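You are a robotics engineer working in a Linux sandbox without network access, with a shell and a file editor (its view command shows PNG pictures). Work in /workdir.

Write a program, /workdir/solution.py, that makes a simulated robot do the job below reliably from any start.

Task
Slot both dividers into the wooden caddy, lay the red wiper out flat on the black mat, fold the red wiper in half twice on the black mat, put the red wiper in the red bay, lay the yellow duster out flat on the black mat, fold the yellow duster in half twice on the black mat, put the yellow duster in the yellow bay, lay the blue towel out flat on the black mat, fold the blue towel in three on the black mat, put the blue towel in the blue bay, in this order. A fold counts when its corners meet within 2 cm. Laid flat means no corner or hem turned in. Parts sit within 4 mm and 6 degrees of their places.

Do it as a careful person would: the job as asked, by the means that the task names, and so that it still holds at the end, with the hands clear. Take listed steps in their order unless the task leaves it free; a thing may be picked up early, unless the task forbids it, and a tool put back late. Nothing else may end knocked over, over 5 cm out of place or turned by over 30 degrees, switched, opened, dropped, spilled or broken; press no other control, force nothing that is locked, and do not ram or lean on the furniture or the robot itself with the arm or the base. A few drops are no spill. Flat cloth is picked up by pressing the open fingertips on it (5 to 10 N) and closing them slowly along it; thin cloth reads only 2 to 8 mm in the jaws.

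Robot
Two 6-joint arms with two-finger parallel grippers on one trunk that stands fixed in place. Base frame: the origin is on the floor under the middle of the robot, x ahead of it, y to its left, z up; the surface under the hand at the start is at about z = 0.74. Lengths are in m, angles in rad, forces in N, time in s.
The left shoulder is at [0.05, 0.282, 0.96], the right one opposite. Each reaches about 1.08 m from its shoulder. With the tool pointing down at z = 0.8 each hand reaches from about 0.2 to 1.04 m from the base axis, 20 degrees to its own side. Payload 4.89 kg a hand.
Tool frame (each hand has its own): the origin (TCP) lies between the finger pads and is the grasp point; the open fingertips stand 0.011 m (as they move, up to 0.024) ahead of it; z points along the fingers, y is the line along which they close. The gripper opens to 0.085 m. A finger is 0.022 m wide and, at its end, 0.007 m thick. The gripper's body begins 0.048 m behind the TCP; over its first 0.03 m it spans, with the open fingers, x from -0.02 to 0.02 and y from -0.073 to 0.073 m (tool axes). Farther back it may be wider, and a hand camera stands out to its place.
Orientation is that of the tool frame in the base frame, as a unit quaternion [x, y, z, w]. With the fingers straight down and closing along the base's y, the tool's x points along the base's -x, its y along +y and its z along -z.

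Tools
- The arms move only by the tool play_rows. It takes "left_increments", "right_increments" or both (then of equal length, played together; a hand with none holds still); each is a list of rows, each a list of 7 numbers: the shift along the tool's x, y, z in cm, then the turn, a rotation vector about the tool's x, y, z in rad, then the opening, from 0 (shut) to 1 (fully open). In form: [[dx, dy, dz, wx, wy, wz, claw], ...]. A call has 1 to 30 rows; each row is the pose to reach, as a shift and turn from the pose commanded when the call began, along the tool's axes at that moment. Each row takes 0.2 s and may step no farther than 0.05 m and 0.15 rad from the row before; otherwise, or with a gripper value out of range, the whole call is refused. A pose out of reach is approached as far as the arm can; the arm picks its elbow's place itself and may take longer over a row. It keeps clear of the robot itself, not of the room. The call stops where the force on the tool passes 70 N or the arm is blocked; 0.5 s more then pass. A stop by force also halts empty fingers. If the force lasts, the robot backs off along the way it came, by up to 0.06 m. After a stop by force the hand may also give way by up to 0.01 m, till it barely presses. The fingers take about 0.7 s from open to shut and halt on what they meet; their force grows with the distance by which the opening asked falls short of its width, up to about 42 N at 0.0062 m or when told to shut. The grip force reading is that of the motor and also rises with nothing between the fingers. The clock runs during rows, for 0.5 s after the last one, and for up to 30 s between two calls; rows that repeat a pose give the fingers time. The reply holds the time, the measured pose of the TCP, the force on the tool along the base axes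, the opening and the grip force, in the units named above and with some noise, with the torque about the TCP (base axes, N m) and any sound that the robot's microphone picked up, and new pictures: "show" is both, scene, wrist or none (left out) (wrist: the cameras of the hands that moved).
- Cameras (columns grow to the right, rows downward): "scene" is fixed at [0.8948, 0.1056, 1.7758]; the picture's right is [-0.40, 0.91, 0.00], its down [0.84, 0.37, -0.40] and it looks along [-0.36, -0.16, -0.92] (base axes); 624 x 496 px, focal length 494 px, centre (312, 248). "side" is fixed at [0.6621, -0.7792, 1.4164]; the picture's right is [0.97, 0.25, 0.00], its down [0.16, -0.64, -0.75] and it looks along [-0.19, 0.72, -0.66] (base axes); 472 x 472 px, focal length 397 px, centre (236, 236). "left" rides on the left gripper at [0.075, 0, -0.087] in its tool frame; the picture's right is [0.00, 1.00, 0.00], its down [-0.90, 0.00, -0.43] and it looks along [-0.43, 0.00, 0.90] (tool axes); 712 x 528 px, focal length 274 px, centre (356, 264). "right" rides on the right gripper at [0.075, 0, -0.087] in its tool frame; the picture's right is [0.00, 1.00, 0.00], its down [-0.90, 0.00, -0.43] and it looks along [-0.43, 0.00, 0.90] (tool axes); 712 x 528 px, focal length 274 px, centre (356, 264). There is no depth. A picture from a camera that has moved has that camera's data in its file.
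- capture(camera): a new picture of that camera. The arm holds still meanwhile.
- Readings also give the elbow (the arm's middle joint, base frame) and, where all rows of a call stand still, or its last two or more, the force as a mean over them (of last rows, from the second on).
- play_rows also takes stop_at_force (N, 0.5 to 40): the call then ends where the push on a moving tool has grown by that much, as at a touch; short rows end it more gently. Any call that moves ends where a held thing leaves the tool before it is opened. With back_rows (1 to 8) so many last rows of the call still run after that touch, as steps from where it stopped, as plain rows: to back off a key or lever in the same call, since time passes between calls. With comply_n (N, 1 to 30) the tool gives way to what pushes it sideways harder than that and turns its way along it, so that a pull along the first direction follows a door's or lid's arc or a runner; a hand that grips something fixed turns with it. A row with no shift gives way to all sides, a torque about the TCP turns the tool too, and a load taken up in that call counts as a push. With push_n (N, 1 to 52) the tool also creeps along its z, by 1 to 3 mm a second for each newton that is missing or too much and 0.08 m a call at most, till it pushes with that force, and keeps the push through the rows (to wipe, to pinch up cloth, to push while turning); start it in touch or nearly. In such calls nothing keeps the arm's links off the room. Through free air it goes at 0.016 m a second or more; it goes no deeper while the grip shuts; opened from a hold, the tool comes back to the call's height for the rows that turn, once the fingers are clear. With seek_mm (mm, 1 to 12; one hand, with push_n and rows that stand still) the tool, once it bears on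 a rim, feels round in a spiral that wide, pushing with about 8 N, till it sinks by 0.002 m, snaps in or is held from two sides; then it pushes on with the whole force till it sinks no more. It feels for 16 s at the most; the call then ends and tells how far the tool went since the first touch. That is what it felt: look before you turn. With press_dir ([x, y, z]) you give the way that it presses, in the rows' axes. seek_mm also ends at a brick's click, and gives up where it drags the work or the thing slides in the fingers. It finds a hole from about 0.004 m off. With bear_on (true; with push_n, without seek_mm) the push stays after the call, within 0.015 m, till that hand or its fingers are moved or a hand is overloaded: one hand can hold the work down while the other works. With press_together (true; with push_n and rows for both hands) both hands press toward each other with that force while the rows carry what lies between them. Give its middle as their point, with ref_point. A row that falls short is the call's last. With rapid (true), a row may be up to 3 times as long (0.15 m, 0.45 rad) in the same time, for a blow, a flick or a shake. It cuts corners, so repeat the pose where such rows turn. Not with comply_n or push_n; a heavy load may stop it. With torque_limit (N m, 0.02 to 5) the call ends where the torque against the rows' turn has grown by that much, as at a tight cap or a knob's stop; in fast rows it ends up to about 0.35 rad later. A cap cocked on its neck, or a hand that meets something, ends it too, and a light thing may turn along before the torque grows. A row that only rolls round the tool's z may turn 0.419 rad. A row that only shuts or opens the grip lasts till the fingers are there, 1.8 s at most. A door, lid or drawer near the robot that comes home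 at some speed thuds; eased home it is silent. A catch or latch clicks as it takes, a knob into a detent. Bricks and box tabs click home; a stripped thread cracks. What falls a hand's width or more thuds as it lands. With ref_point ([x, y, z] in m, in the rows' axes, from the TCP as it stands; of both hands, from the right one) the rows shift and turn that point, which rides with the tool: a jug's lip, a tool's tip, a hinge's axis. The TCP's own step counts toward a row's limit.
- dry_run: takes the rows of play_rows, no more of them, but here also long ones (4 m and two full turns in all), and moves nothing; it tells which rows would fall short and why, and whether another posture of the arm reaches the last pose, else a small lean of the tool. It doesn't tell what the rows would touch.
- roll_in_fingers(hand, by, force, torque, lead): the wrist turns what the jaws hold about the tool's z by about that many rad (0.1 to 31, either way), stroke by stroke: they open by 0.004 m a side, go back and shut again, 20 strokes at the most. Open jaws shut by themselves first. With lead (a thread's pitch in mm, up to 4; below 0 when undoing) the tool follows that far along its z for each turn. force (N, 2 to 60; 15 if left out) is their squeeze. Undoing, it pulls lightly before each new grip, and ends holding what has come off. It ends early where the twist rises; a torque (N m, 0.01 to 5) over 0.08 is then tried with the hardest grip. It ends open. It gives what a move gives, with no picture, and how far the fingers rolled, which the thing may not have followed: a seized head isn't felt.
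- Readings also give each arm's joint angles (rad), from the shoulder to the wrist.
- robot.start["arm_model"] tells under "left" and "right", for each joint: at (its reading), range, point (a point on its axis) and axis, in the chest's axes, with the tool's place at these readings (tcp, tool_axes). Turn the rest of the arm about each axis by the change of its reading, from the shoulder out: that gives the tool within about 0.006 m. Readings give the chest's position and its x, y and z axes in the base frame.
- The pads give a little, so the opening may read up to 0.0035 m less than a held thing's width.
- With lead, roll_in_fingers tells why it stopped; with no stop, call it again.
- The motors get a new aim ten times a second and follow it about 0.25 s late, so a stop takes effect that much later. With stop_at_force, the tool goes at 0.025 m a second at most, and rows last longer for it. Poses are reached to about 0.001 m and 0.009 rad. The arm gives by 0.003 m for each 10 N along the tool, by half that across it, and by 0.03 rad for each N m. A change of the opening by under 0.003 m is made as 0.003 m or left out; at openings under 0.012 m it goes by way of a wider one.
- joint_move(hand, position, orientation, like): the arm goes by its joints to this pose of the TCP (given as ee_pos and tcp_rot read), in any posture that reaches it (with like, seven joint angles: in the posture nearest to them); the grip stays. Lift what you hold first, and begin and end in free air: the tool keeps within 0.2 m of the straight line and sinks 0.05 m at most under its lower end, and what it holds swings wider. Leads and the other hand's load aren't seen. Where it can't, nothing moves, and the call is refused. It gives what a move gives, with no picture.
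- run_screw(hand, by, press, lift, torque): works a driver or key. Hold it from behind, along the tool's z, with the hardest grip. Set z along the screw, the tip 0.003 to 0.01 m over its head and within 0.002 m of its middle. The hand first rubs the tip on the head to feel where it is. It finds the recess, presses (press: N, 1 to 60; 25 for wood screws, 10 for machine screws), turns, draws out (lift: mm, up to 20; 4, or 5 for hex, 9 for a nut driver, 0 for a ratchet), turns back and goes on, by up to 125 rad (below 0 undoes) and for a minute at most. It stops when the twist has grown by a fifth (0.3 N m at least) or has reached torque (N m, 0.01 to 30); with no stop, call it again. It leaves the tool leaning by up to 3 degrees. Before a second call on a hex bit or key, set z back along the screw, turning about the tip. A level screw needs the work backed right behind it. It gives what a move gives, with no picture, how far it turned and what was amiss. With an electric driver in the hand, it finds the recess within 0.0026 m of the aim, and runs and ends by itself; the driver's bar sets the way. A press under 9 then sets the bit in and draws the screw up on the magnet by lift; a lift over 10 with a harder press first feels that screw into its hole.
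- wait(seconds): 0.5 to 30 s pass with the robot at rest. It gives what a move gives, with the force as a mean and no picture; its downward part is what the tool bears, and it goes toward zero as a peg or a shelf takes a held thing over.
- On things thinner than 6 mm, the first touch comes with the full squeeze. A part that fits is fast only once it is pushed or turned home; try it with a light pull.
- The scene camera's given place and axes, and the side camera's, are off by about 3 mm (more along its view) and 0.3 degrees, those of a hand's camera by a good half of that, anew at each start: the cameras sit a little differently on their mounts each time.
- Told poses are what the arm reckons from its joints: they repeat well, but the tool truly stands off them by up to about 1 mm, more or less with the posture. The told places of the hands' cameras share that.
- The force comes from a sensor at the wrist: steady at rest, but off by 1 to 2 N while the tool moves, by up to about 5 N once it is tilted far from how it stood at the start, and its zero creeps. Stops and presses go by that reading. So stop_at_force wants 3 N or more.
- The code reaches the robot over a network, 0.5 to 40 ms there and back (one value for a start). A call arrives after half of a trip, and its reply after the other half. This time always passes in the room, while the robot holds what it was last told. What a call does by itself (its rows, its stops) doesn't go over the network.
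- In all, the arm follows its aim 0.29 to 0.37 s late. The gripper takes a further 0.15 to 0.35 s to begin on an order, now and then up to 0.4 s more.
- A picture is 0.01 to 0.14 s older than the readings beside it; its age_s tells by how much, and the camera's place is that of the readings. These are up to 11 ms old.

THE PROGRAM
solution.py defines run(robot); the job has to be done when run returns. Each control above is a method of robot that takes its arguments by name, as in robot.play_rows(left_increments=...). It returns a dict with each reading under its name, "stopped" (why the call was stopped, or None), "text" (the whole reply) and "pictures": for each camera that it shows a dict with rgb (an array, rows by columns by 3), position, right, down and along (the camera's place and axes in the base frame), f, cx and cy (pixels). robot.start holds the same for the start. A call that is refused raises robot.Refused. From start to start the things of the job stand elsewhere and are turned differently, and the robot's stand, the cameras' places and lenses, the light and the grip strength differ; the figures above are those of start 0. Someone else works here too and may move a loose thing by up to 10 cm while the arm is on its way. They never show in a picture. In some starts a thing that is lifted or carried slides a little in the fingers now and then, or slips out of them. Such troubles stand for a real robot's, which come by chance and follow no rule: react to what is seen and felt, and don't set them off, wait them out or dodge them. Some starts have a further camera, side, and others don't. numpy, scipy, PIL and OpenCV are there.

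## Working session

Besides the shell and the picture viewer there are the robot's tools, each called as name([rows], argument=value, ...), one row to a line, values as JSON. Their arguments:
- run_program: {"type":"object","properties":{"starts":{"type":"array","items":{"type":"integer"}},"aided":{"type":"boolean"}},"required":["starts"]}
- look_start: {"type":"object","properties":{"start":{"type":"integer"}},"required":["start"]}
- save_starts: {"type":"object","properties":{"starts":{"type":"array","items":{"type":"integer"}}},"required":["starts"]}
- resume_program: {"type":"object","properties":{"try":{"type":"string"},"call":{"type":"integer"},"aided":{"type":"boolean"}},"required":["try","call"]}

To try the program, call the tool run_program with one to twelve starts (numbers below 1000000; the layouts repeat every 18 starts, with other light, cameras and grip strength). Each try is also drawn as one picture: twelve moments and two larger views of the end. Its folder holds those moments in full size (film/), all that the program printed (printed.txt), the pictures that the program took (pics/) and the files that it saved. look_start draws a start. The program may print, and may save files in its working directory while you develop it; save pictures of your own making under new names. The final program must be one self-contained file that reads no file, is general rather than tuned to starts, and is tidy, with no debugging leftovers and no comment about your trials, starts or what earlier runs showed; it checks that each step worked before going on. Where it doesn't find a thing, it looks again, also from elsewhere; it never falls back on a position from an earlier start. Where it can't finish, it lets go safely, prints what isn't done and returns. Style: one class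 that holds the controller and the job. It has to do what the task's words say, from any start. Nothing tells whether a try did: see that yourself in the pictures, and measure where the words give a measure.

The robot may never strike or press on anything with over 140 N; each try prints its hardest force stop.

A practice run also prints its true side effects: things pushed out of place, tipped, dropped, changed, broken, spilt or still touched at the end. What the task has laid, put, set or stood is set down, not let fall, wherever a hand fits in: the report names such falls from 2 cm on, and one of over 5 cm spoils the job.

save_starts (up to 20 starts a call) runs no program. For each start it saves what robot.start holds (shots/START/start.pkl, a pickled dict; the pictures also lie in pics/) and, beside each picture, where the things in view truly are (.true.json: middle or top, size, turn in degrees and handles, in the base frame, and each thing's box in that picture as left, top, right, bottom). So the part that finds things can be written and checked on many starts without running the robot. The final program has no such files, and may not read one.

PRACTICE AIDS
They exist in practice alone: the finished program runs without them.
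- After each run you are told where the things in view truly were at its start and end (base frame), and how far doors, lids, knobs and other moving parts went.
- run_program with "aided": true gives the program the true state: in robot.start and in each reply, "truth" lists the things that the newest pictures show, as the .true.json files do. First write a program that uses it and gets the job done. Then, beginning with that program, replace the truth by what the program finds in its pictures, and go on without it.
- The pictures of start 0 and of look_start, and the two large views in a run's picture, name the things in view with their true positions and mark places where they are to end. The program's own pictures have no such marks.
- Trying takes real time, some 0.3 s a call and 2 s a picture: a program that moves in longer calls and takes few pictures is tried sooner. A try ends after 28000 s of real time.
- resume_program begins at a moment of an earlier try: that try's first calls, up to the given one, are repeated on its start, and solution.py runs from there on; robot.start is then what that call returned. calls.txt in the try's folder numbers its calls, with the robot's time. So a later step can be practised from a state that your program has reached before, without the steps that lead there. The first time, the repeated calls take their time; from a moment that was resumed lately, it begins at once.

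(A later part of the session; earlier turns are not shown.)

```bash
cd /workdir && cat src/p2.py src/p3.py
```

```text
    # ------------------------------------------------------------------ finding the mat, the caddy and the dividers
    # Where a thing lies is given as (x, y, yaw).

    def placed(self, pose, local):
        return pose[:2] + np.asarray(local)[..., :2] @ self.spin(pose[2]).as_matrix()[:2, :2].T

    def local(self, pose, points):
        return (np.asarray(points)[..., :2] - pose[:2]) @ self.spin(pose[2]).as_matrix()[:2, :2]

    @staticmethod
    def box_corners(box):
        return np.array(box[:2]) + np.array([[-1, -1], [1, -1], [1, 1], [-1, 1]]) * box[2:] / 2

    def match_boxes(self, parts, centre, half, cell):
        """The pose at which boxes cover most of their masks, and how much they cover."""
        best = None, -1
        for yaw in np.radians(np.arange(-30, 31, 3)):
            score = 0
            for box, mask in parts:
                cells = self.placed(np.array([0, 0, yaw]), self.box_corners(box))[:, ::-1] / cell + 64
                stencil = cv2.fillConvexPoly(np.zeros((129, 129), np.float32), np.int32(cells * 16), 1, shift=4)
                score += cv2.filter2D(np.float32(mask), -1, stencil / stencil.sum(), borderType=cv2.BORDER_CONSTANT)
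            if score.max() > best[1]:
                best = np.r_[centre[:2] - half + cell * np.argwhere(score > score.max() - 0.005).mean(0), yaw], score.max()
        return best

    def fit_boxes(self, pic, pose, boxes, z, reaches):
        """Refine a pose so that the sides of its boxes lie on the edges in a picture."""
        starts = np.vstack([self.box_corners(box) for box in boxes])
        sides = np.vstack([np.roll(self.box_corners(box), -1, 0) for box in boxes]) - starts
        marks = (starts[:, None] + sides[:, None] * np.linspace(0.08, 0.92, 96)[:, None]).reshape(-1, 2)
        pose, scale, nadir = np.array(pose), 0.0, pic["position"][:2]
        for reach in reaches:
            points = nadir + (1 + scale) * (self.placed(pose, marks) - nadir)
            normals = np.repeat([self.toward(self.heading(side) + pose[2] + np.pi / 2) for side in sides], 96, 0)
            offsets = np.arange(-reach, reach, 0.0001)
            grid = points[:, None] + normals[:, None] * offsets[:, None]
            colours = self.sample(pic, np.dstack([grid, np.full(grid.shape[:2], z)])).reshape(-1, 8, len(offsets), 3)
            slopes = ndimage.gaussian_filter1d(colours.mean(1), 6, axis=1, order=1, mode="nearest")
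            misses = offsets[np.linalg.norm(slopes, axis=2).argmax(1)]
            points, normals = points.reshape(-1, 8, 2).mean(1), normals[::8]
            terms = np.c_[normals, np.sum(self.left_of((points - pose[:2]).T).T * normals, 1),
                          np.sum((points - nadir) * normals, 1)]
            change = np.zeros(4)
            for spread in np.geomspace(reach, 0.0005, 6):
                weights = 1 / (1 + ((misses - terms @ change) / spread) ** 2)
                change = np.linalg.lstsq(terms * weights[:, None], misses * weights, rcond=None)[0]
            pose, scale = pose + change[:3], scale + change[3]
        return pose

    def mat_in(self, pic):
        centre = self.at(pic["position"], TABLE + MAT_THICKNESS)
        _, saturation, value = self.balanced(self.top_view(pic, centre, 0.6, 0.004))
        light = np.percentile(value[(saturation < 0.25) & (value > 0)], 80)
        dark = (saturation < 0.25) & (value < 0.66 * light) & (value > 0)
        box = (0, 0, MAT_SIZE, MAT_SIZE)
        pose, score = self.match_boxes([(box, 4.0 * dark), ((0, 0, 0.37, 0.37), -3.77 * dark)], centre, 0.6, 0.004)
        self.score = score  #D
        return self.fit_boxes(pic, pose, [box], centre[2], (0.012, 0.005)) if score > 0.75 else None

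    def caddy_in(self, pic):
        centre = self.at(pic["position"], FLOOR)
        view = self.top_view(pic, centre, 0.6, 0.004)
        pose, score = self.match_boxes([(box, self.colour_mask(view, colour, 0.33) / 3) for colour, box in PATCHES.items()],
                                       centre, 0.6, 0.004)
        self.score = score  #D
        return self.fit_boxes(pic, pose, PATCHES.values(), FLOOR, (0.009, 0.004, 0.003)) if score > 0.65 else None

    def look_from(self, hand, point, z, yaw=0.0):
        self.move({hand: [self.at(self.pos[hand], max(self.pos[hand][2], TABLE + 0.12)),
                          *[(self.at(point, z), self.down(yaw), JAW)] * 3]}, **BRISK)
        return self.picture(hand)

    def search(self, hand, finder, around, name):
        """Look for a thing from over a place and from round about it, and once more from right over the thing."""
        for shift in ((0, 0), (0.12, 0), (0, 0.12 * SIDE[hand]), (0, -0.12 * SIDE[hand]), (-0.08, 0)):
            pose = finder(self.look_from(hand, around[:2] + np.array(shift), TABLE + 0.33))
            if pose is not None and self.distance(pose, self.pos[hand]) > 0.04:
                pose = finder(self.look_from(hand, pose, TABLE + 0.33))
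            if pose is not None:
                return pose
        raise RuntimeError(f"the {name} is not in sight")

    def find_mat(self):
        self.move({"right": [(np.array([0.45, -0.4, TABLE + 0.3]), self.down(), JAW)]}, **BRISK)
        self.mat = self.at(self.search("left", self.mat_in, np.array([0.45, 0.05]), "black mat"), TABLE + MAT_THICKNESS)

    def find_caddy(self):
        self.move({"left": [self.aside("left")]}, **BRISK)
        self.caddy = self.search("right", self.caddy_in, self.aside("right")[0] if self.caddy is None else self.caddy, "caddy")

    def gauge_caddy(self):
        """Measure where the caddy is from opposite views, in which the errors of the camera's mount cancel."""
        told, seen = [], []
        for along, way in ((-0.09, 1), (0.09, 1), (0.09, -1), (-0.09, -1)):
            pic = self.look_from("right", self.placed(self.caddy, (along, 0)), TABLE + 0.23, self.caddy[2] + way * np.pi / 2)
            pose = self.caddy_in(pic)
            if pose is None or self.distance(pose, self.caddy) > 0.012:
                raise RuntimeError("the caddy has moved")
            self.note('CADDY', pose)  #D
            told.append(pic["position"][:2])
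            seen.append(self.local(pose, told[-1]))
        yaw = self.heading([-1, 1, 1, -1] @ np.array(told)) - self.heading([-1, 1, 1, -1] @ np.array(seen))
        self.caddy = np.r_[self.placed(np.r_[np.mean(told, 0), yaw], -np.mean(seen, 0)), yaw]

    def divider_in(self, pic):
        """The pose and length of the longest brown thing outside the caddy, or None."""
        centre = self.at(pic["position"], DIVIDER_TOP)
        hue, saturation, value = self.balanced(self.top_view(pic, centre, 0.36))
        light = np.percentile(value[(saturation < 0.25) & (value > 0)], 80)
        mask = cv2.medianBlur(np.uint8((np.abs(hue - 23) < 14) & (saturation > 0.15) & (value < 0.95 * light)), 5)
        shell = self.placed(self.caddy, self.box_corners(np.add(CADDY, (0, 0, 0.012, 0.012)))) - centre[:2]
        shell = np.vstack([shell * (pic["position"][2] - DIVIDER_TOP) / (pic["position"][2] - z) for z in (TABLE, RIM)])
        cv2.fillConvexPoly(mask, cv2.convexHull(np.int32((shell[:, ::-1] + 0.36) * 1000)), 0)
        self.mask = mask  #D
        found = []
        for outline in self.outlines(mask, centre, 0.36, least=0.0007):
            points = outline[::2]
            ends = points[list(divmod(np.linalg.norm(points[:, None] - points, axis=2).argmax(), len(points)))]
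            length = self.distance(*ends)
            first, last = (outline[np.linalg.norm(outline - end, axis=1) < 0.012].mean(0) for end in ends)
            pose = np.r_[(first + last) / 2, self.heading(last - first), length]
            if 0.14 < length < 0.4 and np.ptp(self.local(pose, outline)[:, 1]) < 0.09 and self.distance(pose, self.caddy) < 0.45:
                found.append(pose)
        return max(found, key=lambda pose: pose[3], default=None)

    def gauge_divider(self, length):
        """Where the divider of this length stands, as the mean of two opposite views that agree."""
        pose = self.search("right", self.divider_in, self.placed(self.caddy, (0.28, 0)), "divider")
        yaw, before = self.easy_yaw("right", pose) + self.wrap(pose[2] + np.pi / 2 - self.easy_yaw("right", pose), np.pi), None
        for _ in range(5):
            view = self.within_twist("right", pose, self.unwound("right", pose, yaw))
            pic = self.look_from("right", pose[:2] + 0.075 * self.toward(view), DIVIDER_TOP + 0.13, view)
            pose = self.divider_in(pic)
            if pose is None:
                break
            self.note('DIV', pose)  #D
            if abs(pose[3] - length) < 0.04 * length + 0.004:
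                pose = self.fit_boxes(pic, pose[:3], [(0, 0, length, 0.006)], DIVIDER_TOP, (0.003, 0.003, 0.0025))
                self.note('DIV', pose)  #D
                if before is not None and self.distance(pose, before) < 0.008:
                    return np.r_[(pose[:2] + before[:2]) / 2, pose[2]]
                before, yaw = pose, yaw + np.pi
        raise RuntimeError("the divider is not to be found standing")

    # ------------------------------------------------------------------ slotting a divider in

    def settle(self, pos, rot):
        """Bring the right hand to a pose as closely as its readings allow."""
        self.move({"right": [(pos, rot)] * 2})
        for _ in range(2):
            now, turned = self.measured("right")
            if self.distance(now, pos) < 0.0005 and (rot * turned.inv()).magnitude() < 0.003:
                break
            self.move({"right": [(self.pos["right"] + pos - now, rot * turned.inv() * self.rot["right"])] * 2})

    def along_line(self, point, heading):
        """The right hand's easiest turn in which its fingers close across a line."""
        easy = self.easy_yaw("right", point)
        return self.down(easy + self.wrap(heading - easy, np.pi))

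    def take_divider(self, length):
        """Lift a divider out of the rest. Return how far its middle lies from the fingers, along the tool's x."""
        pose = self.gauge_divider(length)
        middle, rot = self.at(pose, DIVIDER_TOP - 0.003), self.along_line(pose, pose[2])
        grip = middle + rot.apply([0.028 * (length > 0.3), 0, 0])   # two posts stand beside the long one's middle
        self.go("right", grip + UP * 0.08, rot, 0.026, **BRISK)
        self.settle(grip + UP * 0.035, rot)
        if self.go("right", self.at(self.pos["right"], grip[2]), stop_at_force=4):
            raise RuntimeError("the fingers met the divider")
        self.move({"right": [(None, None, 0.0)] * 2})
        aside = rot.inv().apply(middle - self.measured("right")[0])[0]
        self.go("right", self.pos["right"] + UP * 0.058, step=0.015)
        if not 0.002 < self.opening("right") < 0.008:
            raise RuntimeError("the divider is not in the hand")
        return aside

    def lower_into_slot(self, box, aside):
        """Feel the held divider down past the rim and the posts; an end that lands on them is moved over."""
        length, middle = max(box[2:]), self.placed(self.caddy, box[:2])
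        rot = self.along_line(middle, self.caddy[2] + np.pi / 2 * (box[3] > box[2]))
        along, across, hold = rot.apply([1, 0, 0]), rot.apply([0, 1, 0]), DIVIDER_HEIGHT - 0.003
        self.go("right", self.at(middle, self.pos["right"][2]) - along * aside, rot)
        misses = np.zeros(2, int)
        for _ in range(16):
            ends = 0.001 * ((misses + 1) // 2) * (-1) ** misses
            self.settle(self.at(middle, RIM + hold + 0.005) - along * aside + across * ends.mean(),
                        rot * self.spin((ends[0] - ends[1]) / length))
            force, torque = self.force("right")[2], np.array(self.state["right_torque"])
            for level in (RIM, POSTS):
                met = self.move({"right": [self.at(self.pos["right"], level + hold - 0.0035)] * 2}, step=0.003, stop_at_force=5)
                tipping = (self.state["right_torque"] - torque) @ across / (length / 2)
                tipping *= abs(tipping) > 0.75
                self.note('RES', 'RP'[level < RIM] + '!' * met + f"{self.force('right')[2] - force:.1f}/{tipping:.1f}")  #D
                if met or tipping or self.force("right")[2] - force > 3:
                    break
            else:
                self.go("right", self.at(self.pos["right"], FLOOR + hold - 0.003), step=0.004, stop_at_force=10)
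                if self.measured("right")[0][2] < FLOOR + hold + 0.005:
                    return
            if level == RIM:
                aside += 0.0012 * np.sign(tipping)
            else:
                misses += [tipping >= 0, tipping <= 0]
            self.go("right", self.at(self.pos["right"], RIM + hold + 0.005))
        raise RuntimeError("the divider does not go in")

    def slot_divider(self, name):
        self.lower_into_slot(SLOTS[name], self.take_divider(max(SLOTS[name][2:])))
        self.move({"right": [(None, None, 0.026), self.pos["right"] + UP * 0.06]})

    # ------------------------------------------------------------------ handling cloth
    # A grip is a dict: the point to pinch, the direction "out" along which the fingers close (toward the
    # loose flap beside the ridge), and the yaw and pitch of the hand.

    def surface(self, point):
        on_mat = np.abs(np.asarray(point[:2]) - self.mat[:2]).max() < MAT_SIZE / 2 + 0.02
        return self.mat[2] - (0 if on_mat else MAT_THICKNESS)

    @staticmethod
    def hem_grip(corner, side, inset=0.028):
        """The grip near a corner whose ridge runs beside the given one of its two hems."""
        along, across = corner["sides"][side], corner["sides"][1 - side]
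        return dict(point=corner["point"] + along * HEM_INSET + across * inset, out=-across)

    def stances(self, hand, grip, goal, turn, leans=(0.0,)):
        """The (cost, yaw, pitch) with which a hand can take a grip and bring it to goal, turning by turn."""
        if "yaw" in grip:
            options = [(self.unwound(hand, grip["point"], grip["yaw"]), grip["pitch"])]
        else:
            options = itertools.product(self.heading(grip["out"]) + np.pi * np.arange(-2.5, 3), leans)
        found = []
        for yaw, pitch in options:
            strain = max(abs(yaw - self.easy_yaw(hand, grip["point"])), abs(yaw + turn - self.easy_yaw(hand, goal)))
            if strain < 2.7 and self.reaches(hand, *self.tips(grip["point"], TABLE + 0.07, yaw, pitch)):
                found.append((0.2 * strain + 3 * abs(pitch) + 0.3 * (pitch > 0), yaw, pitch))
        return sorted(found)

    def plan_pair(self, grips):
        """Give two grips the stances with which the hands get side by side untouched. Return the cost or None."""
        line = grips["left"]["point"] - grips["right"]["point"]
        turn, span = self.wrap(np.pi / 2 - self.heading(line)), np.linalg.norm(line)
        middle = grips["right"]["point"] + line / 2
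        choices = [self.stances(hand, grips[hand], self.mat + [0, SIDE[hand] * span / 2, 0], turn, (0, -0.3, 0.3))
                   for hand in HANDS]
        for choice in sorted(itertools.product(*choices), key=lambda pair: pair[0][0] + pair[1][0]):
            room = min(self.clearance({
                hand: self.tips(middle + SIDE[hand] * span / 2 * self.toward(self.heading(line) + turn * f),
                                TABLE, yaw + turn * f, pitch)
                for hand, (_, yaw, pitch) in zip(HANDS, choice)}) for f in (0, 0.3, 0.6, 1))
            if room > 0.022:
                for hand, (_, yaw, pitch) in zip(HANDS, choice):
                    grips[hand] = dict(grips[hand], yaw=yaw, pitch=pitch)
                return choice[0][0] + choice[1][0] + 0.2 * abs(turn)
        return None

    @staticmethod
    def middle(grips):
        return np.mean([grip["point"] for grip in grips.values()], axis=0)

    def hold_at(self, hand, grip, height, gap=None):
        yaw = self.within_twist(hand, grip["point"], grip["yaw"])
        return self.tips(grip["point"], self.mat[2] + height, yaw, grip["pitch"], gap)

    def approach(self, grips, gap, layers=1):
        """Bring the open fingertips down to just over the cloth."""
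        self.move({hand: [self.hold_at(hand, grip, self.surface(grip["point"]) - self.mat[2] - self.retreat(gap) + height, gap)
                          for height in (0.07, 0.015, 0.002 + 0.0012 * layers)] for hand, grip in grips.items()})

    def pinch(self, grips, gap=PINCH, layers=1):
        """Press the open fingertips on the cloth, close them along it and lift a little. True if all hold."""
        self.approach(grips, gap, layers)
        self.play({hand: [(self.pos[hand] + self.at(grip.get("give", (0, 0)), 0) * shut, self.rot[hand], gap * (1 - shut))
                          for shut in (0, 0, 0, 0, 1, 1)] for hand, grip in grips.items()}, push_n=6)
        self.move({hand: [self.pos[hand] + UP * 0.02] for hand in grips}, may_slip=True)
        self.tag += ' o' + '/'.join(f'{self.opening(h) * 1000:.1f}' for h in grips)  #D
        return all(self.holds(hand) for hand in grips)

    def release(self, grips, gap=0.05):
        """Open the fingers while they press on the cloth; the outer one draws the pinched ridge flat again."""
        self.play({hand: [(self.pos[hand], self.rot[hand], 0)] * 4 for hand in grips}, may_slip=True, push_n=5)
        self.play({hand: [(self.pos[hand] + self.at(grip["out"] * wide / 2, -self.retreat(wide)), self.rot[hand], wide)
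                          for wide in np.linspace(0, gap, 7)[1:]] for hand, grip in grips.items()})
        self.rise(grips)

    def put_back(self, grips):
        """Undo a pinch where it was made."""
        self.move({hand: [self.pos[hand] - UP * 0.016] for hand in grips}, may_slip=True)
        self.release({hand: dict(grip, out=grip["out"] * ("give" in grip)) for hand, grip in grips.items()})

    def carry(self, grips, path, **options):
        """Move the hands as one through (middle, turn, height over the mat). Return the grips as they then are."""
        grips = {hand: dict(grip, point=(self.pos[hand] + self.rot[hand].apply(UP * FINGERTIP))[:2])
                 for hand, grip in grips.items()}
        routes, moved = {hand: [] for hand in grips}, {}
        for (middle, turn, height), (hand, grip) in itertools.product(path, grips.items()):
            spin = self.spin(turn).as_matrix()[:2, :2]
            moved[hand] = dict(grip, point=middle + spin @ (grip["point"] - self.middle(grips)),
                               yaw=grip["yaw"] + turn, out=spin @ grip["out"])
            routes[hand].append(self.hold_at(hand, moved[hand], height))
        self.move(routes, **options)
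        return moved

    def lift(self, grips, goal, height, abreast=np.pi / 2):
        """Lift with both hands, swinging them round each other until the left lies toward the heading abreast."""
        start, turn = self.middle(grips), self.wrap(abreast - self.heading(grips["left"]["point"] - grips["right"]["point"]))
        return self.carry(grips, [(start + (goal - start) * f, turn * f, height * f ** 0.6) for f in (1 / 3, 2 / 3, 1)])

    def tauten(self, most):
        """Draw the hands apart until the cloth between them pulls, then ease off. True if it did pull."""
        pulled = self.move({hand: [self.pos[hand] + [0, SIDE[hand] * most / 2, 0]] for hand in HANDS},
                           step=0.003, stop_at_force=3)
        pull = (self.force("right") - self.force("left"))[1] / 2
        self.tag += f' d{(self.pos["left"][1] - self.pos["right"][1]) * 1000:.0f} F{pull:.0f}' + '' * pulled + '?' * (not pulled)  #D
        ease = 0.002 + 0.0005 * np.clip(pull, 0, 12)
        self.move({hand: [self.pos[hand] - [0, SIDE[hand] * ease, 0]] for hand in HANDS})
        return pulled
```

```bash
cd /workdir && cat src/p4.py src/p5.py
```

```text
    # ------------------------------------------------------------------ a cloth that hangs from one hand
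    # Places on it are reckoned from the holding hand, in axes that turn with that hand.

    @staticmethod
    def peg(holder, z=1.29):
        """Where a hand holds up a cloth for the other one."""
        return np.array([0.6, SIDE[holder] * 0.03, z])

    def level(self, hand):
        """Fingers nearly level and pointing at the hanging cloth, the camera under them."""
        return self.down(-SIDE[hand] * 1.05, -1.35)

    def side_view(self, colour, holder):
        """The hanging cloth as the other hand sees it, on the upright plane (across, up) through the holding hand."""
        pic, (top, rot) = self.picture(OTHER[holder]), self.measured(holder)
        across = self.at(self.left_of(self.unit((top - pic["position"])[:2])), 0)
        ticks = np.linspace(-0.21, 0.21, 421)
        view = self.sample(pic, top + ticks[:, None, None] * across + (ticks[None, :, None] - 0.21) * UP)
        mask = self.colour_mask(view, colour, 0.2)
        found = [outline for outline in self.outlines(mask, np.array([0, -0.21]), 0.21, least=0.001)
                 if np.abs(outline[outline[:, 1] > -0.16, 0]).min(initial=1) < 0.04]
        self.hung(view, pic, colour, top, across, found)  #D
        if not found:
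            raise RuntimeError("the cloth slipped out of the hand")
        inside = cv2.fillPoly(np.zeros((421, 421), np.uint8), [np.int32((found[0] + [0.21, 0.42])[:, ::-1] * 1000 + 0.5)], 1)
        back = self.spin(-self.yaw(rot))
        return dict(outline=found[0], outside=ndimage.distance_transform_edt(inside == 0) / 1000,
                    eye=back.apply(pic["position"] - top), across=back.apply(across),
                    name=self.imname,  #D
                    )

    def scan(self, colour, holder):
        """Turn the hanging cloth in front of the other hand's camera and return the views."""
        hand, top, views = OTHER[holder], self.peg(holder), []
        rot = self.level(hand)
        yaw = -SIDE[holder] * np.pi / 2
        self.move({holder: [(top, self.down(yaw))] * 2,
                   hand: [(self.at(top - rot.apply(UP * 0.195), 0.985), rot, JAW)]}, beat=SWING, **BRISK)
        top[2] = min(top[2], 0.945 - self.side_view(colour, holder)["outline"][:, 1].min())
        for index in range(1, 7):
            self.move({holder: [(top, self.down(yaw + SIDE[holder] * index * np.pi / 6))] * 2})
            views.append(self.side_view(colour, holder))
        self.views = views  #D
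        return views

    @staticmethod
    def misfit(views, points):
        """How far points lie outside of the cloth's outlines, at the worst."""
        worst = 0
        for view in views:
            rays = points - view["eye"]
            seen = view["eye"] - rays * (view["eye"][:2] @ view["eye"][:2] / (rays[:, :2] @ view["eye"][:2]))[:, None]
            cells = [1000 * (seen @ view["across"] + 0.21), 1000 * (seen[:, 2] + 0.42)]
            worst = np.maximum(worst, ndimage.map_coordinates(view["outside"], cells, order=1, mode="nearest"))
        return worst

    def locate(self, views, view, point):
        """The place in space of a point on the outline of one view."""
        seen = point[0] * view["across"] + point[1] * UP
        places = seen + np.linspace(-0.1, 0.1, 101)[:, None] * self.unit(seen - view["eye"])
        misfit = self.misfit(views, places)
        return places[misfit < misfit.min() + 0.001].mean(0)

    def lowest_tip(self, views):
        """The lowest point of the hanging cloth, with the level direction in which its tip is broadest."""
        tips = [view["outline"][view["outline"][:, 1].argmin()] for view in views]
        widths = [np.ptp(view["outline"][np.linalg.norm(view["outline"] - tip, axis=1) < 0.03, 0])
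                  for view, tip in zip(views, tips)]
        point = np.median([self.locate(views, view, tip) for view, tip in zip(views, tips)], axis=0)
        broadest = self.heading(sum(width * self.toward(2 * self.heading(view["across"])) for view, width in zip(views, widths))) / 2
        return dict(point=point, headings=(broadest, broadest + np.pi), up=0.013, deep=0.02)

    def best_shoulder(self, views, missed):
        """The point on the hanging cloth's lower hem that stands out nearest to a side corner, or None."""
        found = []
        for view in views:
            for corner in self.corners(view["outline"]):
                outward = -self.unit(sum(corner["sides"]))
                point = self.locate(views, view, corner["point"])
                if abs(outward[0]) > 0.3 and outward[1] < 0.3 and 0.175 < np.linalg.norm(point) < 0.3:
                    out = view["across"] * np.sign(outward[0])
                    across = point + UP * 0.01 - out * 0.015 + np.linspace(-0.04, 0.04, 81)[:, None] * np.cross(UP, out)
                    bulk = np.sum(self.misfit(views, across) < 0.002) / 1000
                    cost = (max(np.linalg.norm(point), 0.215) + 0.5 * bulk + 0.0006 * max(corner["angle"], 80)
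                            + 4 * self.misfit(views, point[None])[0]
                            + sum(0.05 for place in missed if np.linalg.norm(place - point) < 0.025))
                    found.append(dict(point=point, headings=(self.heading(out),), up=0.01, deep=0.024, cost=cost,
                                      seen=(view["name"], corner["point"]),  #D
                                      ))
        return min(found, default=None, key=lambda one: one["cost"] - 0.01 * min(3, sum(
            np.linalg.norm(one["point"] - other["point"]) < 0.012 for other in found)))

    def nip(self, holder, target):
        """Take a point of the hanging cloth with the other hand and bring the hands side by side. True if both hold."""
        hand = OTHER[holder]
        rot = self.level(hand)
        ahead = self.at(self.toward(self.yaw(rot)), 0)
        top = self.peg(holder, min(self.peg(holder)[2], 0.96 - target["point"][2]))
        yaw = min((self.unwound(holder, top, self.yaw(rot) + np.pi - heading) for heading in target["headings"]),
                  key=lambda yaw: abs(yaw - self.easy_yaw(holder, top)))
        yaw = self.within_twist(holder, top, yaw)
        place = top + self.spin(yaw).apply(target["point"]) + UP * target["up"] + ahead * (target["deep"] - FINGERTIP)
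        self.move({holder: [(top, self.down(yaw))], hand: [(place - ahead * 0.13, rot, 0.046)]}, beat=SWING, **BRISK)
        self.move({hand: [place - ahead * 0.05]})
        self.aimed(hand, top + self.spin(yaw).apply(target["point"]), target)  #D
        self.move({hand: [place, place, (None, None, 0.0)]}, step=0.025)
        self.tag += f' n{self.opening(hand) * 1000:.1f}'  #D
        if not self.holds(hand):
            self.go(hand, place - ahead * 0.1, gap=0.04)
            return False
        line = top - place
        span = max(np.linalg.norm(line) - 0.03, 0.17)
        routes = {holder: [], hand: []}
        for f in (1 / 3, 2 / 3, 1):
            middle = (1 - f) * (place + line / 2) + f * np.array([0.6, 0, 1.1])
            half = self.unit((1 - f) * self.unit(line) + f * np.array([0, SIDE[holder], 0])) * span / 2
            turn = f * (SIDE[holder] * np.pi / 2 - self.yaw(rot))
            routes[holder].append((middle + half, self.down(self.within_twist(holder, middle + half, yaw + turn))))
            routes[hand].append((middle - half, self.down(self.yaw(rot) + turn, -1.35 * (1 - f ** 2))))
        self.move(routes)
        self.tauten(0.1)
        return all(self.holds(hand) for hand in HANDS)

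    # ------------------------------------------------------------------ laying a cloth out flat

    def runway(self, way, along):
        """A place on the line along which a cloth is dragged onto the mat, toward +x or -x, clear of the robot."""
        return np.array([max(self.mat[0] + way * along, 0.21), self.mat[1] + 0.008])

    def drag_down(self, grips, way):
        """Drag the cloth that hangs between both hands down onto the mat, and let go."""
        self.carry(grips, [(self.runway(way, -0.23), 0, height) for height in (0.29, 0.25)], beat=SWING)
        path = ((-0.14, 0.21), (0.08, 0.028), (0.11, 0.009), (0.11, 0.004))
        self.carry(grips, [(self.runway(way, along), 0, height) for along, height in path], step=0.035)
        self.release(grips)

    def spread_out(self, grips, way):
        grips = self.lift(grips, self.runway(way, -0.23), 0.28)
        self.tauten(max(0.28 - self.distance(*self.pos.values()), 0.02))
        self.drag_down(grips, way)

    def best_pair(self, outline, corners):
        """The best way to take a cloth by two neighbouring corners, as (cost, grips, way), or None."""
        found = []
        for first, second in itertools.permutations([corner for corner in corners if corner["doubt"] < 2.5], 2):
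            line = second["point"] - first["point"]
            span, run = np.linalg.norm(line), (second["index"] - first["index"]) % len(outline) / 1000
            astray = np.arccos(np.clip([first["sides"][0] @ line / span, -second["sides"][1] @ line / span], -1, 1))
            in_line = span > 0.22 and astray.max() < 0.3
            if not 0.18 < span < 0.295 or astray.max() > 0.9 or not (in_line or 0.225 < run < 0.33):
                continue
            for way in (1, -1):
                grips = {hand: dict(grip, give=-grip["out"] * PINCH / 2)
                         for hand, grip in zip(HANDS[::-way], (self.hem_grip(first, 1), self.hem_grip(second, 0)))}
                if way * line[1] > -0.03 and all(self.can_pinch(grip) for grip in grips.values()):
                    cost = self.plan_pair(grips)
                    if cost is not None:
                        found.append((0.3 * cost + first["doubt"] + second["doubt"] + astray.sum(), grips, way))
        return min(found, key=lambda option: option[0], default=None)

    def can_pinch(self, grip):
        """Whether both fingers stand on the same level and clear of the caddy."""
        fingers = [grip["point"] + way * 0.026 * grip["out"] - self.mat[:2] for way in (1, -1)]
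        on_mat = [np.abs(finger).max() < MAT_SIZE / 2 + 0.005 for finger in fingers]
        return on_mat[0] == on_mat[1] and all(finger[1] > -0.16 or finger[0] > 0.3 for finger in fingers)

    def first_grip(self, outline, corners):
        """The left hand's grip on the most promising tip of a crumpled cloth."""
        middle, found = outline.mean(0), []
        for corner in corners:
            for side in (0, 1):
                grip = self.hem_grip(corner, side)
                if corner["doubt"] > 2.5 or corner["runs"][1 - side] < 0.045:
                    inward = self.unit(self.unit(sum(corner["sides"])) + self.unit(middle - corner["point"]))
                    grip = dict(point=corner["point"] + inward * 0.03, out=self.left_of(inward) if side else -inward)
                grip["body"] = self.heading(sum(corner["sides"]))
                turn = self.wrap(-np.pi / 2 - grip["body"])
                for cost, yaw, pitch in self.stances("left", grip, self.mat, turn, (0, -0.2, 0.2, -0.4, 0.4, -0.6))[:1]:
                    cost += min(corner["doubt"], 4) - 12 * self.distance(corner["point"], middle)
                    cost += 3 * (not self.can_pinch(grip)) - 5 * min(corner["runs"][1 - side], 0.08)
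                    cost += sum(2 for point in self.missed if self.distance(point, grip["point"]) < 0.02)
                    found.append((cost, dict(grip, yaw=yaw, pitch=pitch)))
        if not found:
            raise RuntimeError("no tip of the cloth is in reach")
        return min(found, key=lambda option: option[0])[1]

    def open_up(self, colour, outline, corners):
        """Lift a crumpled cloth, pass it on until it hangs by a corner, and spread it between that and a second one."""
        grip = self.first_grip(outline, corners)
        self.mark('S', [grip])  #D
        if not self.pinch({"left": grip}, 0.038):
            self.missed.append(grip["point"])
            return self.put_back({"left": grip})
        self.missed = []
        self.go("left", self.pos["left"] + self.at(self.unit(self.mat[:2] - grip["point"]) * 0.08, 0.2))
        holder, missed, outs = "left", [], {"left": np.zeros(2)}
        for _ in range(6):
            views, hand = self.scan(colour, holder), OTHER[holder]
            lowest, shoulder = self.lowest_tip(views), self.best_shoulder(views, missed)
            by_corner = lowest["point"][2] < -0.29 and shoulder and len(missed) < 2
            target = shoulder if by_corner else lowest
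            if not self.nip(holder, target):
                missed.append(target["point"])
            if self.holds(hand):
                outs[hand] = np.array([-1.0, 0])
                if by_corner and self.holds(holder):
                    yaws = {hand: self.unwound(hand, self.pos[hand], self.yaw(self.rot[hand])) for hand in HANDS}
                    self.tag += f' y{np.degrees(self.wrap(yaws[holder] + SIDE[holder] * np.pi / 2)):.0f}'  #D
                    return self.drag_down({hand: dict(yaw=yaw - outs[hand].any() * self.wrap(yaw - np.pi / 2, np.pi),
                                                      pitch=0.0, out=outs[hand]) for hand, yaw in yaws.items()}, -1)
                self.move({holder: [(None, None, 0.06), self.pos[holder] + [0, SIDE[holder] * 0.06, 0.06]]})
                holder, missed = hand, []
        raise RuntimeError("no second corner of the cloth could be taken")

    def lies_flat(self, outline):
        quad = self.fit_quad(outline)
        sides = np.linalg.norm(quad - np.roll(quad, -1, 0), axis=1)
        lacking = [np.linalg.norm(outline - point, axis=1).min() for point in quad]
        ring = (quad * 1000).astype(np.float32)
        astray = max(abs(cv2.pointPolygonTest(ring, (1000 * x, 1000 * y), True)) for x, y in outline[::4]) / 1000
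        self.note('FLAT', sides, np.array(lacking), astray, self.area(outline))  #D
        return sides.min() > 0.235 and sides.max() < 0.3 and max(lacking) < 0.012 and astray < 0.01

    def lay_flat(self, colour, around, rounds=25):
        self.missed = []
        for _ in range(rounds):
            try:
                outline = self.look_at_cloth(colour, around)
                around = None
                if self.lies_flat(outline):
                    return outline
                corners = self.corners(outline)
                pair = self.best_pair(outline, corners) if self.area(outline) > 0.028 else None
                if pair:
                    _, grips, way = pair
                    self.mark('P', grips.values())  #D
                    if self.pinch(grips):
                        self.spread_out(grips, way)
                    else:
                        self.put_back(grips)
                else:
                    self.open_up(colour, outline, corners)
                around = outline.mean(0) if self.missed else None
            except RuntimeError as trouble:
                self.note('TROUBLE', trouble); self.tag += ' !'  #D
                self.set_down()
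        return None

    def set_down(self):
        """After trouble: lower any cloth still held onto the mat, open and get the hands clear."""
        holding = [hand for hand in HANDS if self.holds(hand)]
        self.rise()
        for hand in HANDS:
            if hand not in holding:
                self.move({hand: [self.aside(hand)]})
        if holding:
            shift = self.mat - np.mean([self.pos[hand] for hand in holding], axis=0)
            self.move({hand: [self.at(self.pos[hand] + shift, z) for z in (TABLE + 0.3, self.mat[2] + 0.045)]
                       + [(None, None, PINCH)] for hand in holding})
            self.rise(holding)
```

```bash
cd /workdir && cat src/p6.py src/e30.py src/dbg.py src/build.py; cat dev/sum.py dev/folds.py dev/all.py
```

```text
    # ------------------------------------------------------------------ folding and stowing
    # A fold is made by pinching up its crease with both hands and laying the hanging flaps down together.

    def facing(self, quad, heading):
        """A quad's corners, anticlockwise, such that its first side is the one that faces that heading."""
        outward = [self.unit(quad[i] + quad[(i + 1) % 4] - 2 * quad.mean(0)) @ self.toward(heading) for i in range(4)]
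        return np.roll(quad, -int(np.argmax(outward)), 0)

    def crease_grips(self, quad, share, inset):
        """Grips for both hands on the line that lies a share of the way in from a quad's first side."""
        ends = [quad[i] + share * (quad[3 - i] - quad[i]) for i in (0, 1)]
        out = -self.left_of(self.unit(ends[1] - ends[0]))
        right, left = sorted(ends, key=lambda end: end[1] + 0.2 * end[0])
        line = self.unit(left - right)
        pitch = float(np.clip((0.16 - self.distance(left, right) + 2 * inset) * 4.2, 0, 0.42))
        grips = {}
        for hand, end in zip(HANDS, (left, right)):
            point = end - SIDE[hand] * line * inset
            grips[hand] = dict(point=point, out=out, pitch=-pitch, yaw=self.unwound(hand, point, self.heading(-SIDE[hand] * line)))
        return grips

    def let_go(self, grips, gap=0.024):
        """Open toward the crease, so that it falls forward and the layers behind it stay put."""
        self.spy('down')  #D
        self.play({hand: [(self.pos[hand] + self.at(grip["out"] * wide / 2, 0), self.rot[hand], wide)
                          for wide in np.linspace(0, gap, 4)[1:]] for hand, grip in grips.items()})
        self.rise(grips)

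    def stretch(self, first, second, amount):
        """Press on two points of the cloth and draw them apart."""
        right, left = sorted((first, second), key=lambda point: point[1] + 0.2 * point[0])
        line = self.unit(left - right)
        grips = {hand: dict(point=point, pitch=0.0, yaw=self.unwound(hand, point, self.heading(-SIDE[hand] * line)))
                 for hand, point in zip(HANDS, (left, right))}
        self.approach(grips, 0.013)
        self.play({hand: [(self.pos[hand] + self.at(SIDE[hand] * line * amount * f / 2, 0), self.rot[hand], 0.013)
                          for f in (0, 0, 0, 0, 0, 0.25, 0.5, 0.75, 1, 1, 0.9)] for hand in HANDS}, push_n=4)
        self.rise()

    def square_up(self, colour, outline):
        """Smooth the cloth along its diagonals until they are of one length."""
        quad = self.fit_quad(outline)
        for _ in range(3):
            lengths = np.linalg.norm(quad[:2] - quad[2:], axis=1)
            if np.ptp(lengths) < 0.007:
                break
            ends = quad[lengths.argmin()::2]
            self.stretch(*(end + self.unit(quad.mean(0) - end) * 0.03 for end in ends), 0.6 * np.ptp(lengths) + 0.005)
            quad = self.fit_quad(self.look_at_cloth(colour))
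        return quad

    def lay_over(self, grips, drop, layers, lay):
        way = self.toward(lay)
        end = self.mat[:2] + way * (drop / 2 - 0.015)
        grips = self.lift(grips, end - way * 0.19, drop + 0.03, np.pi / 2 + self.wrap(lay, np.pi))
        self.spy('air', way)  #D
        path = ((0.19, drop - 0.005), (0.13, drop - 0.025), (0.08, 0.07), (0.03, 0.028), (0, 0.003 + 0.003 * layers))
        grips = self.carry(grips, [(end - way * back, 0, height) for back, height in path], step=0.025)
        self.last = {hand: dict(grip, out=way) for hand, grip in grips.items()}
        self.let_go(self.last)

    def fold_in_half(self, quad, layers, lay):
        """Fold a quad's first side onto the opposite one; the crease ends up facing the heading lay."""
        grips = self.crease_grips(quad, 0.5, 0.03 if layers == 1 else 0.02)
        if not self.pinch(grips, self.fgap, layers):
            self.put_back(grips)
            return False
        self.lay_over(grips, (self.distance(quad[0], quad[3]) + self.distance(quad[1], quad[2])) / 4, layers, lay)
        return True

    def fold_in_three(self, quad):
        """Pinch up the line a third of the way in from a quad's first side and lay it on the opposite side."""
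        grips = self.crease_grips(quad, 1 / 3, 0.03)
        if not self.pinch(grips):
            self.put_back(grips)
            return False
        start, end = self.middle(grips), quad[2:].mean(0)
        way, third = self.unit(end - start), self.distance(start, end) / 2
        self.spy('pinched', way)  #D
        path = [((start + end) / 2 - way * (third - 0.01) * np.cos(angle), 0, 0.008 + (third - 0.025) * np.sin(angle))
                for angle in np.linspace(0, np.pi, 9)[2:]]
        grips = self.carry(grips, path, step=0.02)
        self.let_go({hand: dict(grip, out=way) for hand, grip in grips.items()})
        return True

    def stow_packet(self, quad, colour):
        """Take a twice folded cloth by its crease, the quad's first side, and draw it over the rim into its bay."""
        length = self.distance(quad[0], quad[3])
        grips = self.regrip(quad)
        if not grips:
            return False
        rim = self.placed(self.caddy, np.add(PATCHES[colour][:2], (0.09, 0)))
        way = -self.toward(self.caddy[2])
        self.carry(grips, [(quad.mean(0), 0, length), (quad.mean(0), 0, length + 0.07)])
        grips = self.carry(grips, [(rim - way * 0.03, self.wrap(self.heading(way) - self.heading(grips["left"]["out"])), height)
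                                   for height in (length + 0.07, length + 0.015)], beat=SWING)
        self.spy('air', way)  #D
        path = ((0.03, length - 0.005), (0.1, 0.06), (0.13, 0.03), (0.14, 0.011))
        self.let_go(self.carry(grips, [(rim + way * past, 0, height) for past, height in path], step=0.025), 0.022)
        return True

    def stow_strip(self, quad, colour):
        """Take a cloth that is folded in three by one end, the quad's first side, and draw it along its bay."""
        length = self.distance(quad[0], quad[3])
        out = self.unit(quad[:2].mean(0) - quad.mean(0))
        grip = dict(point=quad[:2].mean(0) - out * 0.03, out=out)
        bay, way = self.placed(self.caddy, PATCHES[colour]), -self.toward(self.caddy[2])
        turn = self.wrap(self.heading(way) - self.heading(out))
        _, yaw, pitch = self.stances("right", grip, bay, turn)[0]
        grips = {"right": dict(grip, yaw=yaw, pitch=pitch)}
        self.move({"left": [self.aside("left")]}, **BRISK)
        if not self.pinch(grips, layers=3):
            self.put_back(grips)
            return False
        self.carry(grips, [(quad.mean(0), 0, height) for height in (length - 0.04, length + 0.07)])
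        grips = self.carry(grips, [(bay - way * 0.16, turn, height) for height in (length + 0.07, length)], beat=SWING)
        self.spy('air', way)  #D
        path = ((-0.08, length - 0.05), (0.11, 0.03), (0.125, 0.012), (0.125, 0.008))
        self.release(self.carry(grips, [(bay + way * along, 0, height) for along, height in path], step=0.03), 0.04)
        return True

class E(Dbg):
    def regrip(s,quad):
        if s.hover:
            s.move({h:[s.hold_at(h,g,z,0.034) for z in (0.07,0.02,0.006)]+[(None,None,0.0)] for h,g in s.last.items()})
            s.move({h:[s.pos[h]+UP*0.02] for h in HANDS},may_slip=True); s.tag+=' hov'+'/'.join(f'{s.opening(h)*1000:.1f}' for h in HANDS)
            if all(s.holds(h) for h in HANDS): return s.last
            s.put_back(s.last)
        grips=s.crease_grips(quad,0.004/s.distance(quad[0],quad[3]),0.026)
        if s.pinch(grips,0.04,4): return grips
        s.put_back(grips)
def run(robot):
    k=startno(robot); r=Rec(robot); s=E(r)
    s.colour=colour=['red','yellow','red','blue'][k%4] if k not in (6,10) else 'yellow'
    s.fgap=[0.034,0.042,0.05][k%3]; s.hover=k%2==0; s.note('FOLD',colour,s.fgap)
    try:
        s.find_mat()
        for name in SLOTS:
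            s.find_caddy(); s.gauge_caddy()
            s.slot_divider(name); s.look_from('right',s.caddy,1.0); t=r.T[name+' divider']; s.note('RES',np.round(np.subtract(t['centre'],r.T['wooden caddy']['centre'])*1000).astype(int),int(r.clock))
        o=s.lay_flat(colour,np.array(r.T[NAMES[colour]]['centre'])[:2],7); s.note('RES',int(r.clock))
        assert o is not None
        q=s.square_up(colour,o)
        if colour=='blue':
            q=s.facing(q,0.0)
            if s.distance(q[0],q[1])>s.distance(q[0],q[3]): q=s.facing(q,np.pi/2)
            assert s.fold_in_three(q); q=s.see('f3')
            q=min((s.facing(q,a) for a in (np.pi,-np.pi/2)),key=lambda q:s.distance(q[0],q[1]))
            assert s.stow_strip(q,colour)
        else:
            assert s.fold_in_half(s.facing(q,np.pi),1,1.25*np.pi); q=s.see('f1')
            assert s.fold_in_half(s.facing(q,0.75*np.pi),2,np.pi); q=s.see('f2')
            assert s.stow_packet(s.facing(q,np.pi),colour)
        s.see('bay',s.placed(s.caddy,PATCHES[colour]),'right')
    except Exception: r.log(traceback.format_exc())

import pickle, time, traceback
NAMES={'red':'red wiper','yellow':'yellow duster','blue':'blue towel'}
class Rec:
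    def __init__(s, r):
        s.r=r; s.start=r.start; s.Refused=r.Refused; s.f=open('log.txt','w'); s.n=0; s.T={}; s.take(r.start); s.clock=r.start.get('clock',0)
    def take(s,rep):
        for x in rep.get('truth') or []: s.T[x['name']]=x
    def log(s,*a):
        print(*a,file=s.f,flush=True)
    def __getattr__(s,name):
        def call(**kw):
            try: rep=getattr(s.r,name)(**kw)
            except Exception as e:
                s.log('REFUSED',name,e); raise
            s.n+=1; s.take(rep); s.clock=rep.get('clock',s.clock)
            o={k:v for k,v in kw.items() if 'incre' not in k}
            line=f"#{s.n} {s.clock:.1f} {name if name!='play_rows' else ''}{o if o else ''}"
            for h in ('left','right'):
                if (h+'_increments' in kw or name=='wait' or kw.get('hand')==h) and h+'_ee_pos' in rep:
                    line+=f" | {h[0].upper()} {rep[h+'_ee_pos']} F{rep[h+'_wrist_force']} o{rep[h+'_opening']*1000:.1f}".replace(', ',',')
            if rep.get('stopped'): line+=' STOP '+str(rep['stopped'])[:110]
            extra=[l for l in rep.get('text','').split('\n') if not l.startswith(('clock','left_','right_','chest','left joints','right joints','stopped in','stops so far'))]
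            if extra and name!='capture': line+=' TXT '+' / '.join(extra)[:300]
            s.log(line)
            for c,p in (rep.get('pictures') or {}).items():
                q=dict(p); q['rgb']=cv2.imencode('.png',p['rgb'])[1]
                pickle.dump({'pic':q,'truth':rep.get('truth')},open(f'c{s.n:03d}_{c}.pkl','wb'))
            return rep
        return call
class Dbg(CaddyJob):
    tag=''
    def note(s,*a):
        s.robot.log('  *',*[np.round(x,4).tolist() if isinstance(x,(np.ndarray,float)) else x for x in a])
    def px(s,p): return tuple(int(round(x)) for x in ((np.array(p[:2])-s.view[1])*1000)[::-1])
    def draw(s,c,colour):
        im=np.ascontiguousarray(s.view[0][...,::-1]*255).astype(np.uint8); t=s.robot.T.get(NAMES[colour]); tag=s.tag; s.tag=''
        if c is not None:
            for p in c[::3]: cv2.circle(im,s.px(p),0,(255,255,255))
            for k in s.corners(c):
                if k['doubt']<4: cv2.putText(im,f"{k['doubt']:.1f}",s.px(k['point']-s.unit(sum(k['sides']))*0.02-[0,0.015]),0,0.6,(0,255,0),2,cv2.LINE_AA)
            tag+=f' A{s.area(c)*1e4:.0f}'
        if t:
            for i,p in enumerate(t['own_corners']):
                cv2.circle(im,s.px(p),3,(255,255,0),-1); cv2.putText(im,str(i),s.px(p),0,0.6,(255,255,0),2,cv2.LINE_AA)
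            tag+=f" {t['lies_open']*100:.0f}%"
            s.note('truth',colour,t['lies_open'],t['top_z'],t['own_corners'])
        s.note('SEE',colour,tag)
        cv2.putText(im,f"{s.robot.n}{tag}",(5,40),0,0.65,(0,255,255),2,cv2.LINE_AA)
        s.im=im; s.imname=f'v{s.robot.n:03d}.jpg'; cv2.imwrite(s.imname,im)
    def mark(s,text,grips):
        for g in grips:
            for w in(1,-1):
                f=g['point']+w*0.024*g['out']; n=s.left_of(g['out'])*0.011; cv2.line(s.im,s.px(f-n),s.px(f+n),(255,0,255),4)
        cv2.putText(s.im,text,(115,540),0,1.2,(255,0,255),3); cv2.imwrite(s.imname,s.im); s.note('ACT',text)
    def hung(s,view,pic,colour,top,across,found):
        s.colour=colour
        im=np.ascontiguousarray(view.transpose(1,0,2)[::-1,::-1,::-1]*255).astype(np.uint8); P=lambda q:(int(round(210-q[0]*1000)),int(round(-q[1]*1000)))
        for c in found[:1]:
            for q in c[::4]: cv2.circle(im,P(q),0,(0,0,0))
        t=s.robot.T.get(NAMES[colour]); u=s.unit((top-pic['position'])[:2])
        for i,p in enumerate(t['own_corners'] if t else []):
            d=np.array(p)-pic['position']; q=pic['position']+d*((top-pic['position'])[:2]@u)/(d[:2]@u)-top
            c=(255,255,0) if (np.array(p)-top)[:2]@u<0 else (255,0,255); cv2.circle(im,P((q@across,q[2])),2,c,-1); cv2.putText(im,str(i),P((q@across,q[2])),0,0.5,c,1,cv2.LINE_AA)
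        if t: s.note('HANG',top,s.yaw(s.rot['left']),s.yaw(s.rot['right']),t['own_corners'])
        if s.tag: s.note('SEE',colour,s.tag)
        im=im[90:400,105:315].copy(); cv2.putText(im,f'{s.robot.n}{s.tag}',(2,14),0,0.5,(0,255,0),1,cv2.LINE_AA); s.tag=''
        s.imname=f'h{s.robot.n:03d}.jpg'; cv2.imwrite(s.imname,im)
    def aimed(s,hand,p,target):
        if 'seen' in target:
            f,q=target['seen']; im=cv2.imread(f); cv2.circle(im,(int(105-q[0]*1000),int(-90-q[1]*1000)),10,(0,200,0),2); cv2.imwrite(f,im)
        s.note('ACT',('Sh' if 'seen' in target else 'Lo')+f"{np.linalg.norm(target['point'])*1000:.0f}")
        if not s.robot.T: return
        pic=s.picture(hand); T=np.array(s.robot.T[NAMES[s.colour]]['own_corners']); i=np.linalg.norm(T-p,axis=1).argmin()
        s.note('RES',i,np.round(s.spin(-s.yaw(s.rot[hand])).apply(T[i]-p)*1000).astype(int))
        im=pic['rgb'][...,::-1].copy(); cv2.circle(im,tuple(s.project(pic,p).astype(int).tolist()),6,(0,255,0),2)
        for q in T: cv2.circle(im,tuple(np.clip(s.project(pic,q),-99,999).astype(int).tolist()),3,(255,255,0),-1)
        cv2.imwrite(f'h{s.robot.n:03d}.jpg',im[::-1,::-1][60:460,206:506])
    way=np.array([-1.,0])
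    def offs(s):
        t=s.robot.T[NAMES[s.colour]]; T=np.array(t['own_corners']); D=np.linalg.norm(T[:,None]-T[None],axis=2)*1000; air=t['top_z']>0.84
        Q=np.c_[-T[:,2] if air else T[:,:2]@-s.way,T[:,:2]@s.left_of(-s.way)]*1000; f=lambda v:'%d,%d'%tuple(np.round(v))
        if s.colour=='blue' or D.max()<150: txt=' '.join(f(q-Q.mean(0)) for q in Q)+('' if s.colour=='blue' or air else f' ={D.max():.0f}')
        else: txt=' '.join(f'{i}{j}:'+f(Q[i]-Q[j]) for i,j in (((0,1),(3,2)) if D[0,1]<D[0,3] else ((0,3),(1,2))))
        return txt+('' if air else f" h{(t['top_z']-0.744)*1000:.0f}")
    def spy(s,tag,way=None):
        if way is not None: s.way=way
        if not s.robot.T: return
        for cam in ('left','right','scene'):
            s.robot.T.pop(NAMES[s.colour],0); s.picture(cam)
            if NAMES[s.colour] in s.robot.T: return s.note('FOLD',tag,s.offs())
    def see(s,tag,where=None,hand='left'):
        w=s.mat if where is None else where
        s.move({hand:[(s.at(w[:2]+[0.05,0],TABLE+0.18),s.down(0,0.15),JAW)]*3,OTHER[hand]:[s.aside(OTHER[hand])]},**BRISK)
        pic=s.picture(hand); c=s.at(w,s.mat[2]+0.003); im=np.ascontiguousarray(s.top_view(pic,c,0.165,0.0005)[...,::-1]*255).astype(np.uint8)
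        for i,p in enumerate(s.robot.T[NAMES[s.colour]]['own_corners']):
            q=tuple(int(x) for x in ((p[:2]-c[:2]+0.165)*2000)[::-1]); cv2.circle(im,q,3,(255,255,0),-1)
        s.note('FOLD',tag+s.tag,s.offs()); s.tag=''; cv2.putText(im,s.offs(),(5,650),0,1,(0,255,255),2,cv2.LINE_AA); cv2.imwrite(f'f{s.robot.n:03d}.jpg',im)
        if where is None: return s.fit_quad(s.cloth_outline(pic,s.colour,s.mat))
    def snap(s):
        if not s.robot.T: return
        pic=s.picture('scene'); u,v=s.project(pic,(s.pos['left']+s.pos['right'])/2-UP*0.1).astype(int)
        cv2.imwrite(f'h{s.robot.n:03d}.jpg',cv2.getRectSubPix(pic['rgb'][...,::-1].copy(),(260,260),(int(u),int(v))))
STARTS=[[0.5426, 0.2492, 1.0047], [0.5435, 0.1382, 1.0821], [0.6012, 0.3192, 1.0434], [0.5409, 0.1473, 1.0404], [0.5166, 0.2174, 1.0913], [0.6286, 0.2641, 1.0818], [0.6659, 0.305, 1.0062], [0.5519, 0.0977, 1.0902], [0.6188, 0.2939, 1.0737], [0.5923, 0.3202, 1.0646], [0.6824, 0.3433, 1.0726], [0.5719, 0.2745, 1.0612], [0.5277, 0.1916, 1.0394], [0.5976, 0.3557, 0.9914], [0.5326, 0.1744, 1.0662], [0.5139, 0.2244, 1.0403], [0.658, 0.2508, 1.086], [0.598, 0.4542, 1.0277]]
def startno(robot): return int(np.argmin(np.linalg.norm(np.array(STARTS)-robot.start['left_ee_pos'],axis=1)))
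import sys,glob
parts=''.join(open(f).read() for f in sorted(glob.glob('/workdir/src/p[0-8].py')))
if len(sys.argv)>1:
    out=parts+open('/workdir/src/dbg.py').read()+open('/workdir/src/'+sys.argv[1]).read()
else:
    out=''.join(l for l in (parts+open('/workdir/src/p9.py').read()).splitlines(True) if not l.rstrip().endswith('#D'))
compile(out,'solution.py','exec')
open(sys.argv[2] if len(sys.argv)>2 else '/workdir/solution.py','w').write(out)
import sys,glob
for r in sorted(glob.glob('/workdir/runs/'+sys.argv[1]+'*'),key=lambda r:int(r.split('start')[1])):
    out=[]
    for l in open(r+'/log.txt'):
        l=l.rstrip()
        if l.startswith('  * SEE'): out.append(' '.join(w for w in l.split()[3:] if w[0]!='A' or '%' not in l))
        elif l.startswith('  * ACT'): out.append('|'+l[8:])
        elif l.startswith(('  * TROUBLE','  * RES')): out.append('['+l[4:130].replace('RES ','')+']')
        elif not l.startswith(('#',' ','Traceback')): out.append(l[:150])
    print(r.split('start')[1]+':',' '.join(out))
import sys,glob
for r in sorted(glob.glob('/workdir/runs/'+sys.argv[1]+'*'),key=lambda r:int(r.split('start')[1])):
    print(r.split('start')[1]+':',' | '.join(l[9:].strip() for l in open(r+'/log.txt') if l.startswith('  * FOLD')))
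import sys,glob,re
sys.path.insert(0,'/workdir/dev')
from mont import mont
# all.py run cols width kinds [lo hi]
lo,hi=(int(sys.argv[5]),int(sys.argv[6])) if len(sys.argv)>6 else (0,99999)
N=lambda f:int(re.search(r'(\d+)[a-z]?\.jpg',f).group(1))
fs=[f for r in sorted(glob.glob('/workdir/runs/'+sys.argv[1]),key=lambda r:int(r.split('start')[1])) for f in sorted(glob.glob(r+'/['+sys.argv[4]+'][0-9]*.jpg'),key=N) if lo<=N(f)<=hi]
mont(fs,'/workdir/dev/m.png',int(sys.argv[2]),int(sys.argv[3]),int(sys.argv[3]))
```

```bash
cd /workdir && python3 src/build.py e30.py
```

```text
(no output)
```

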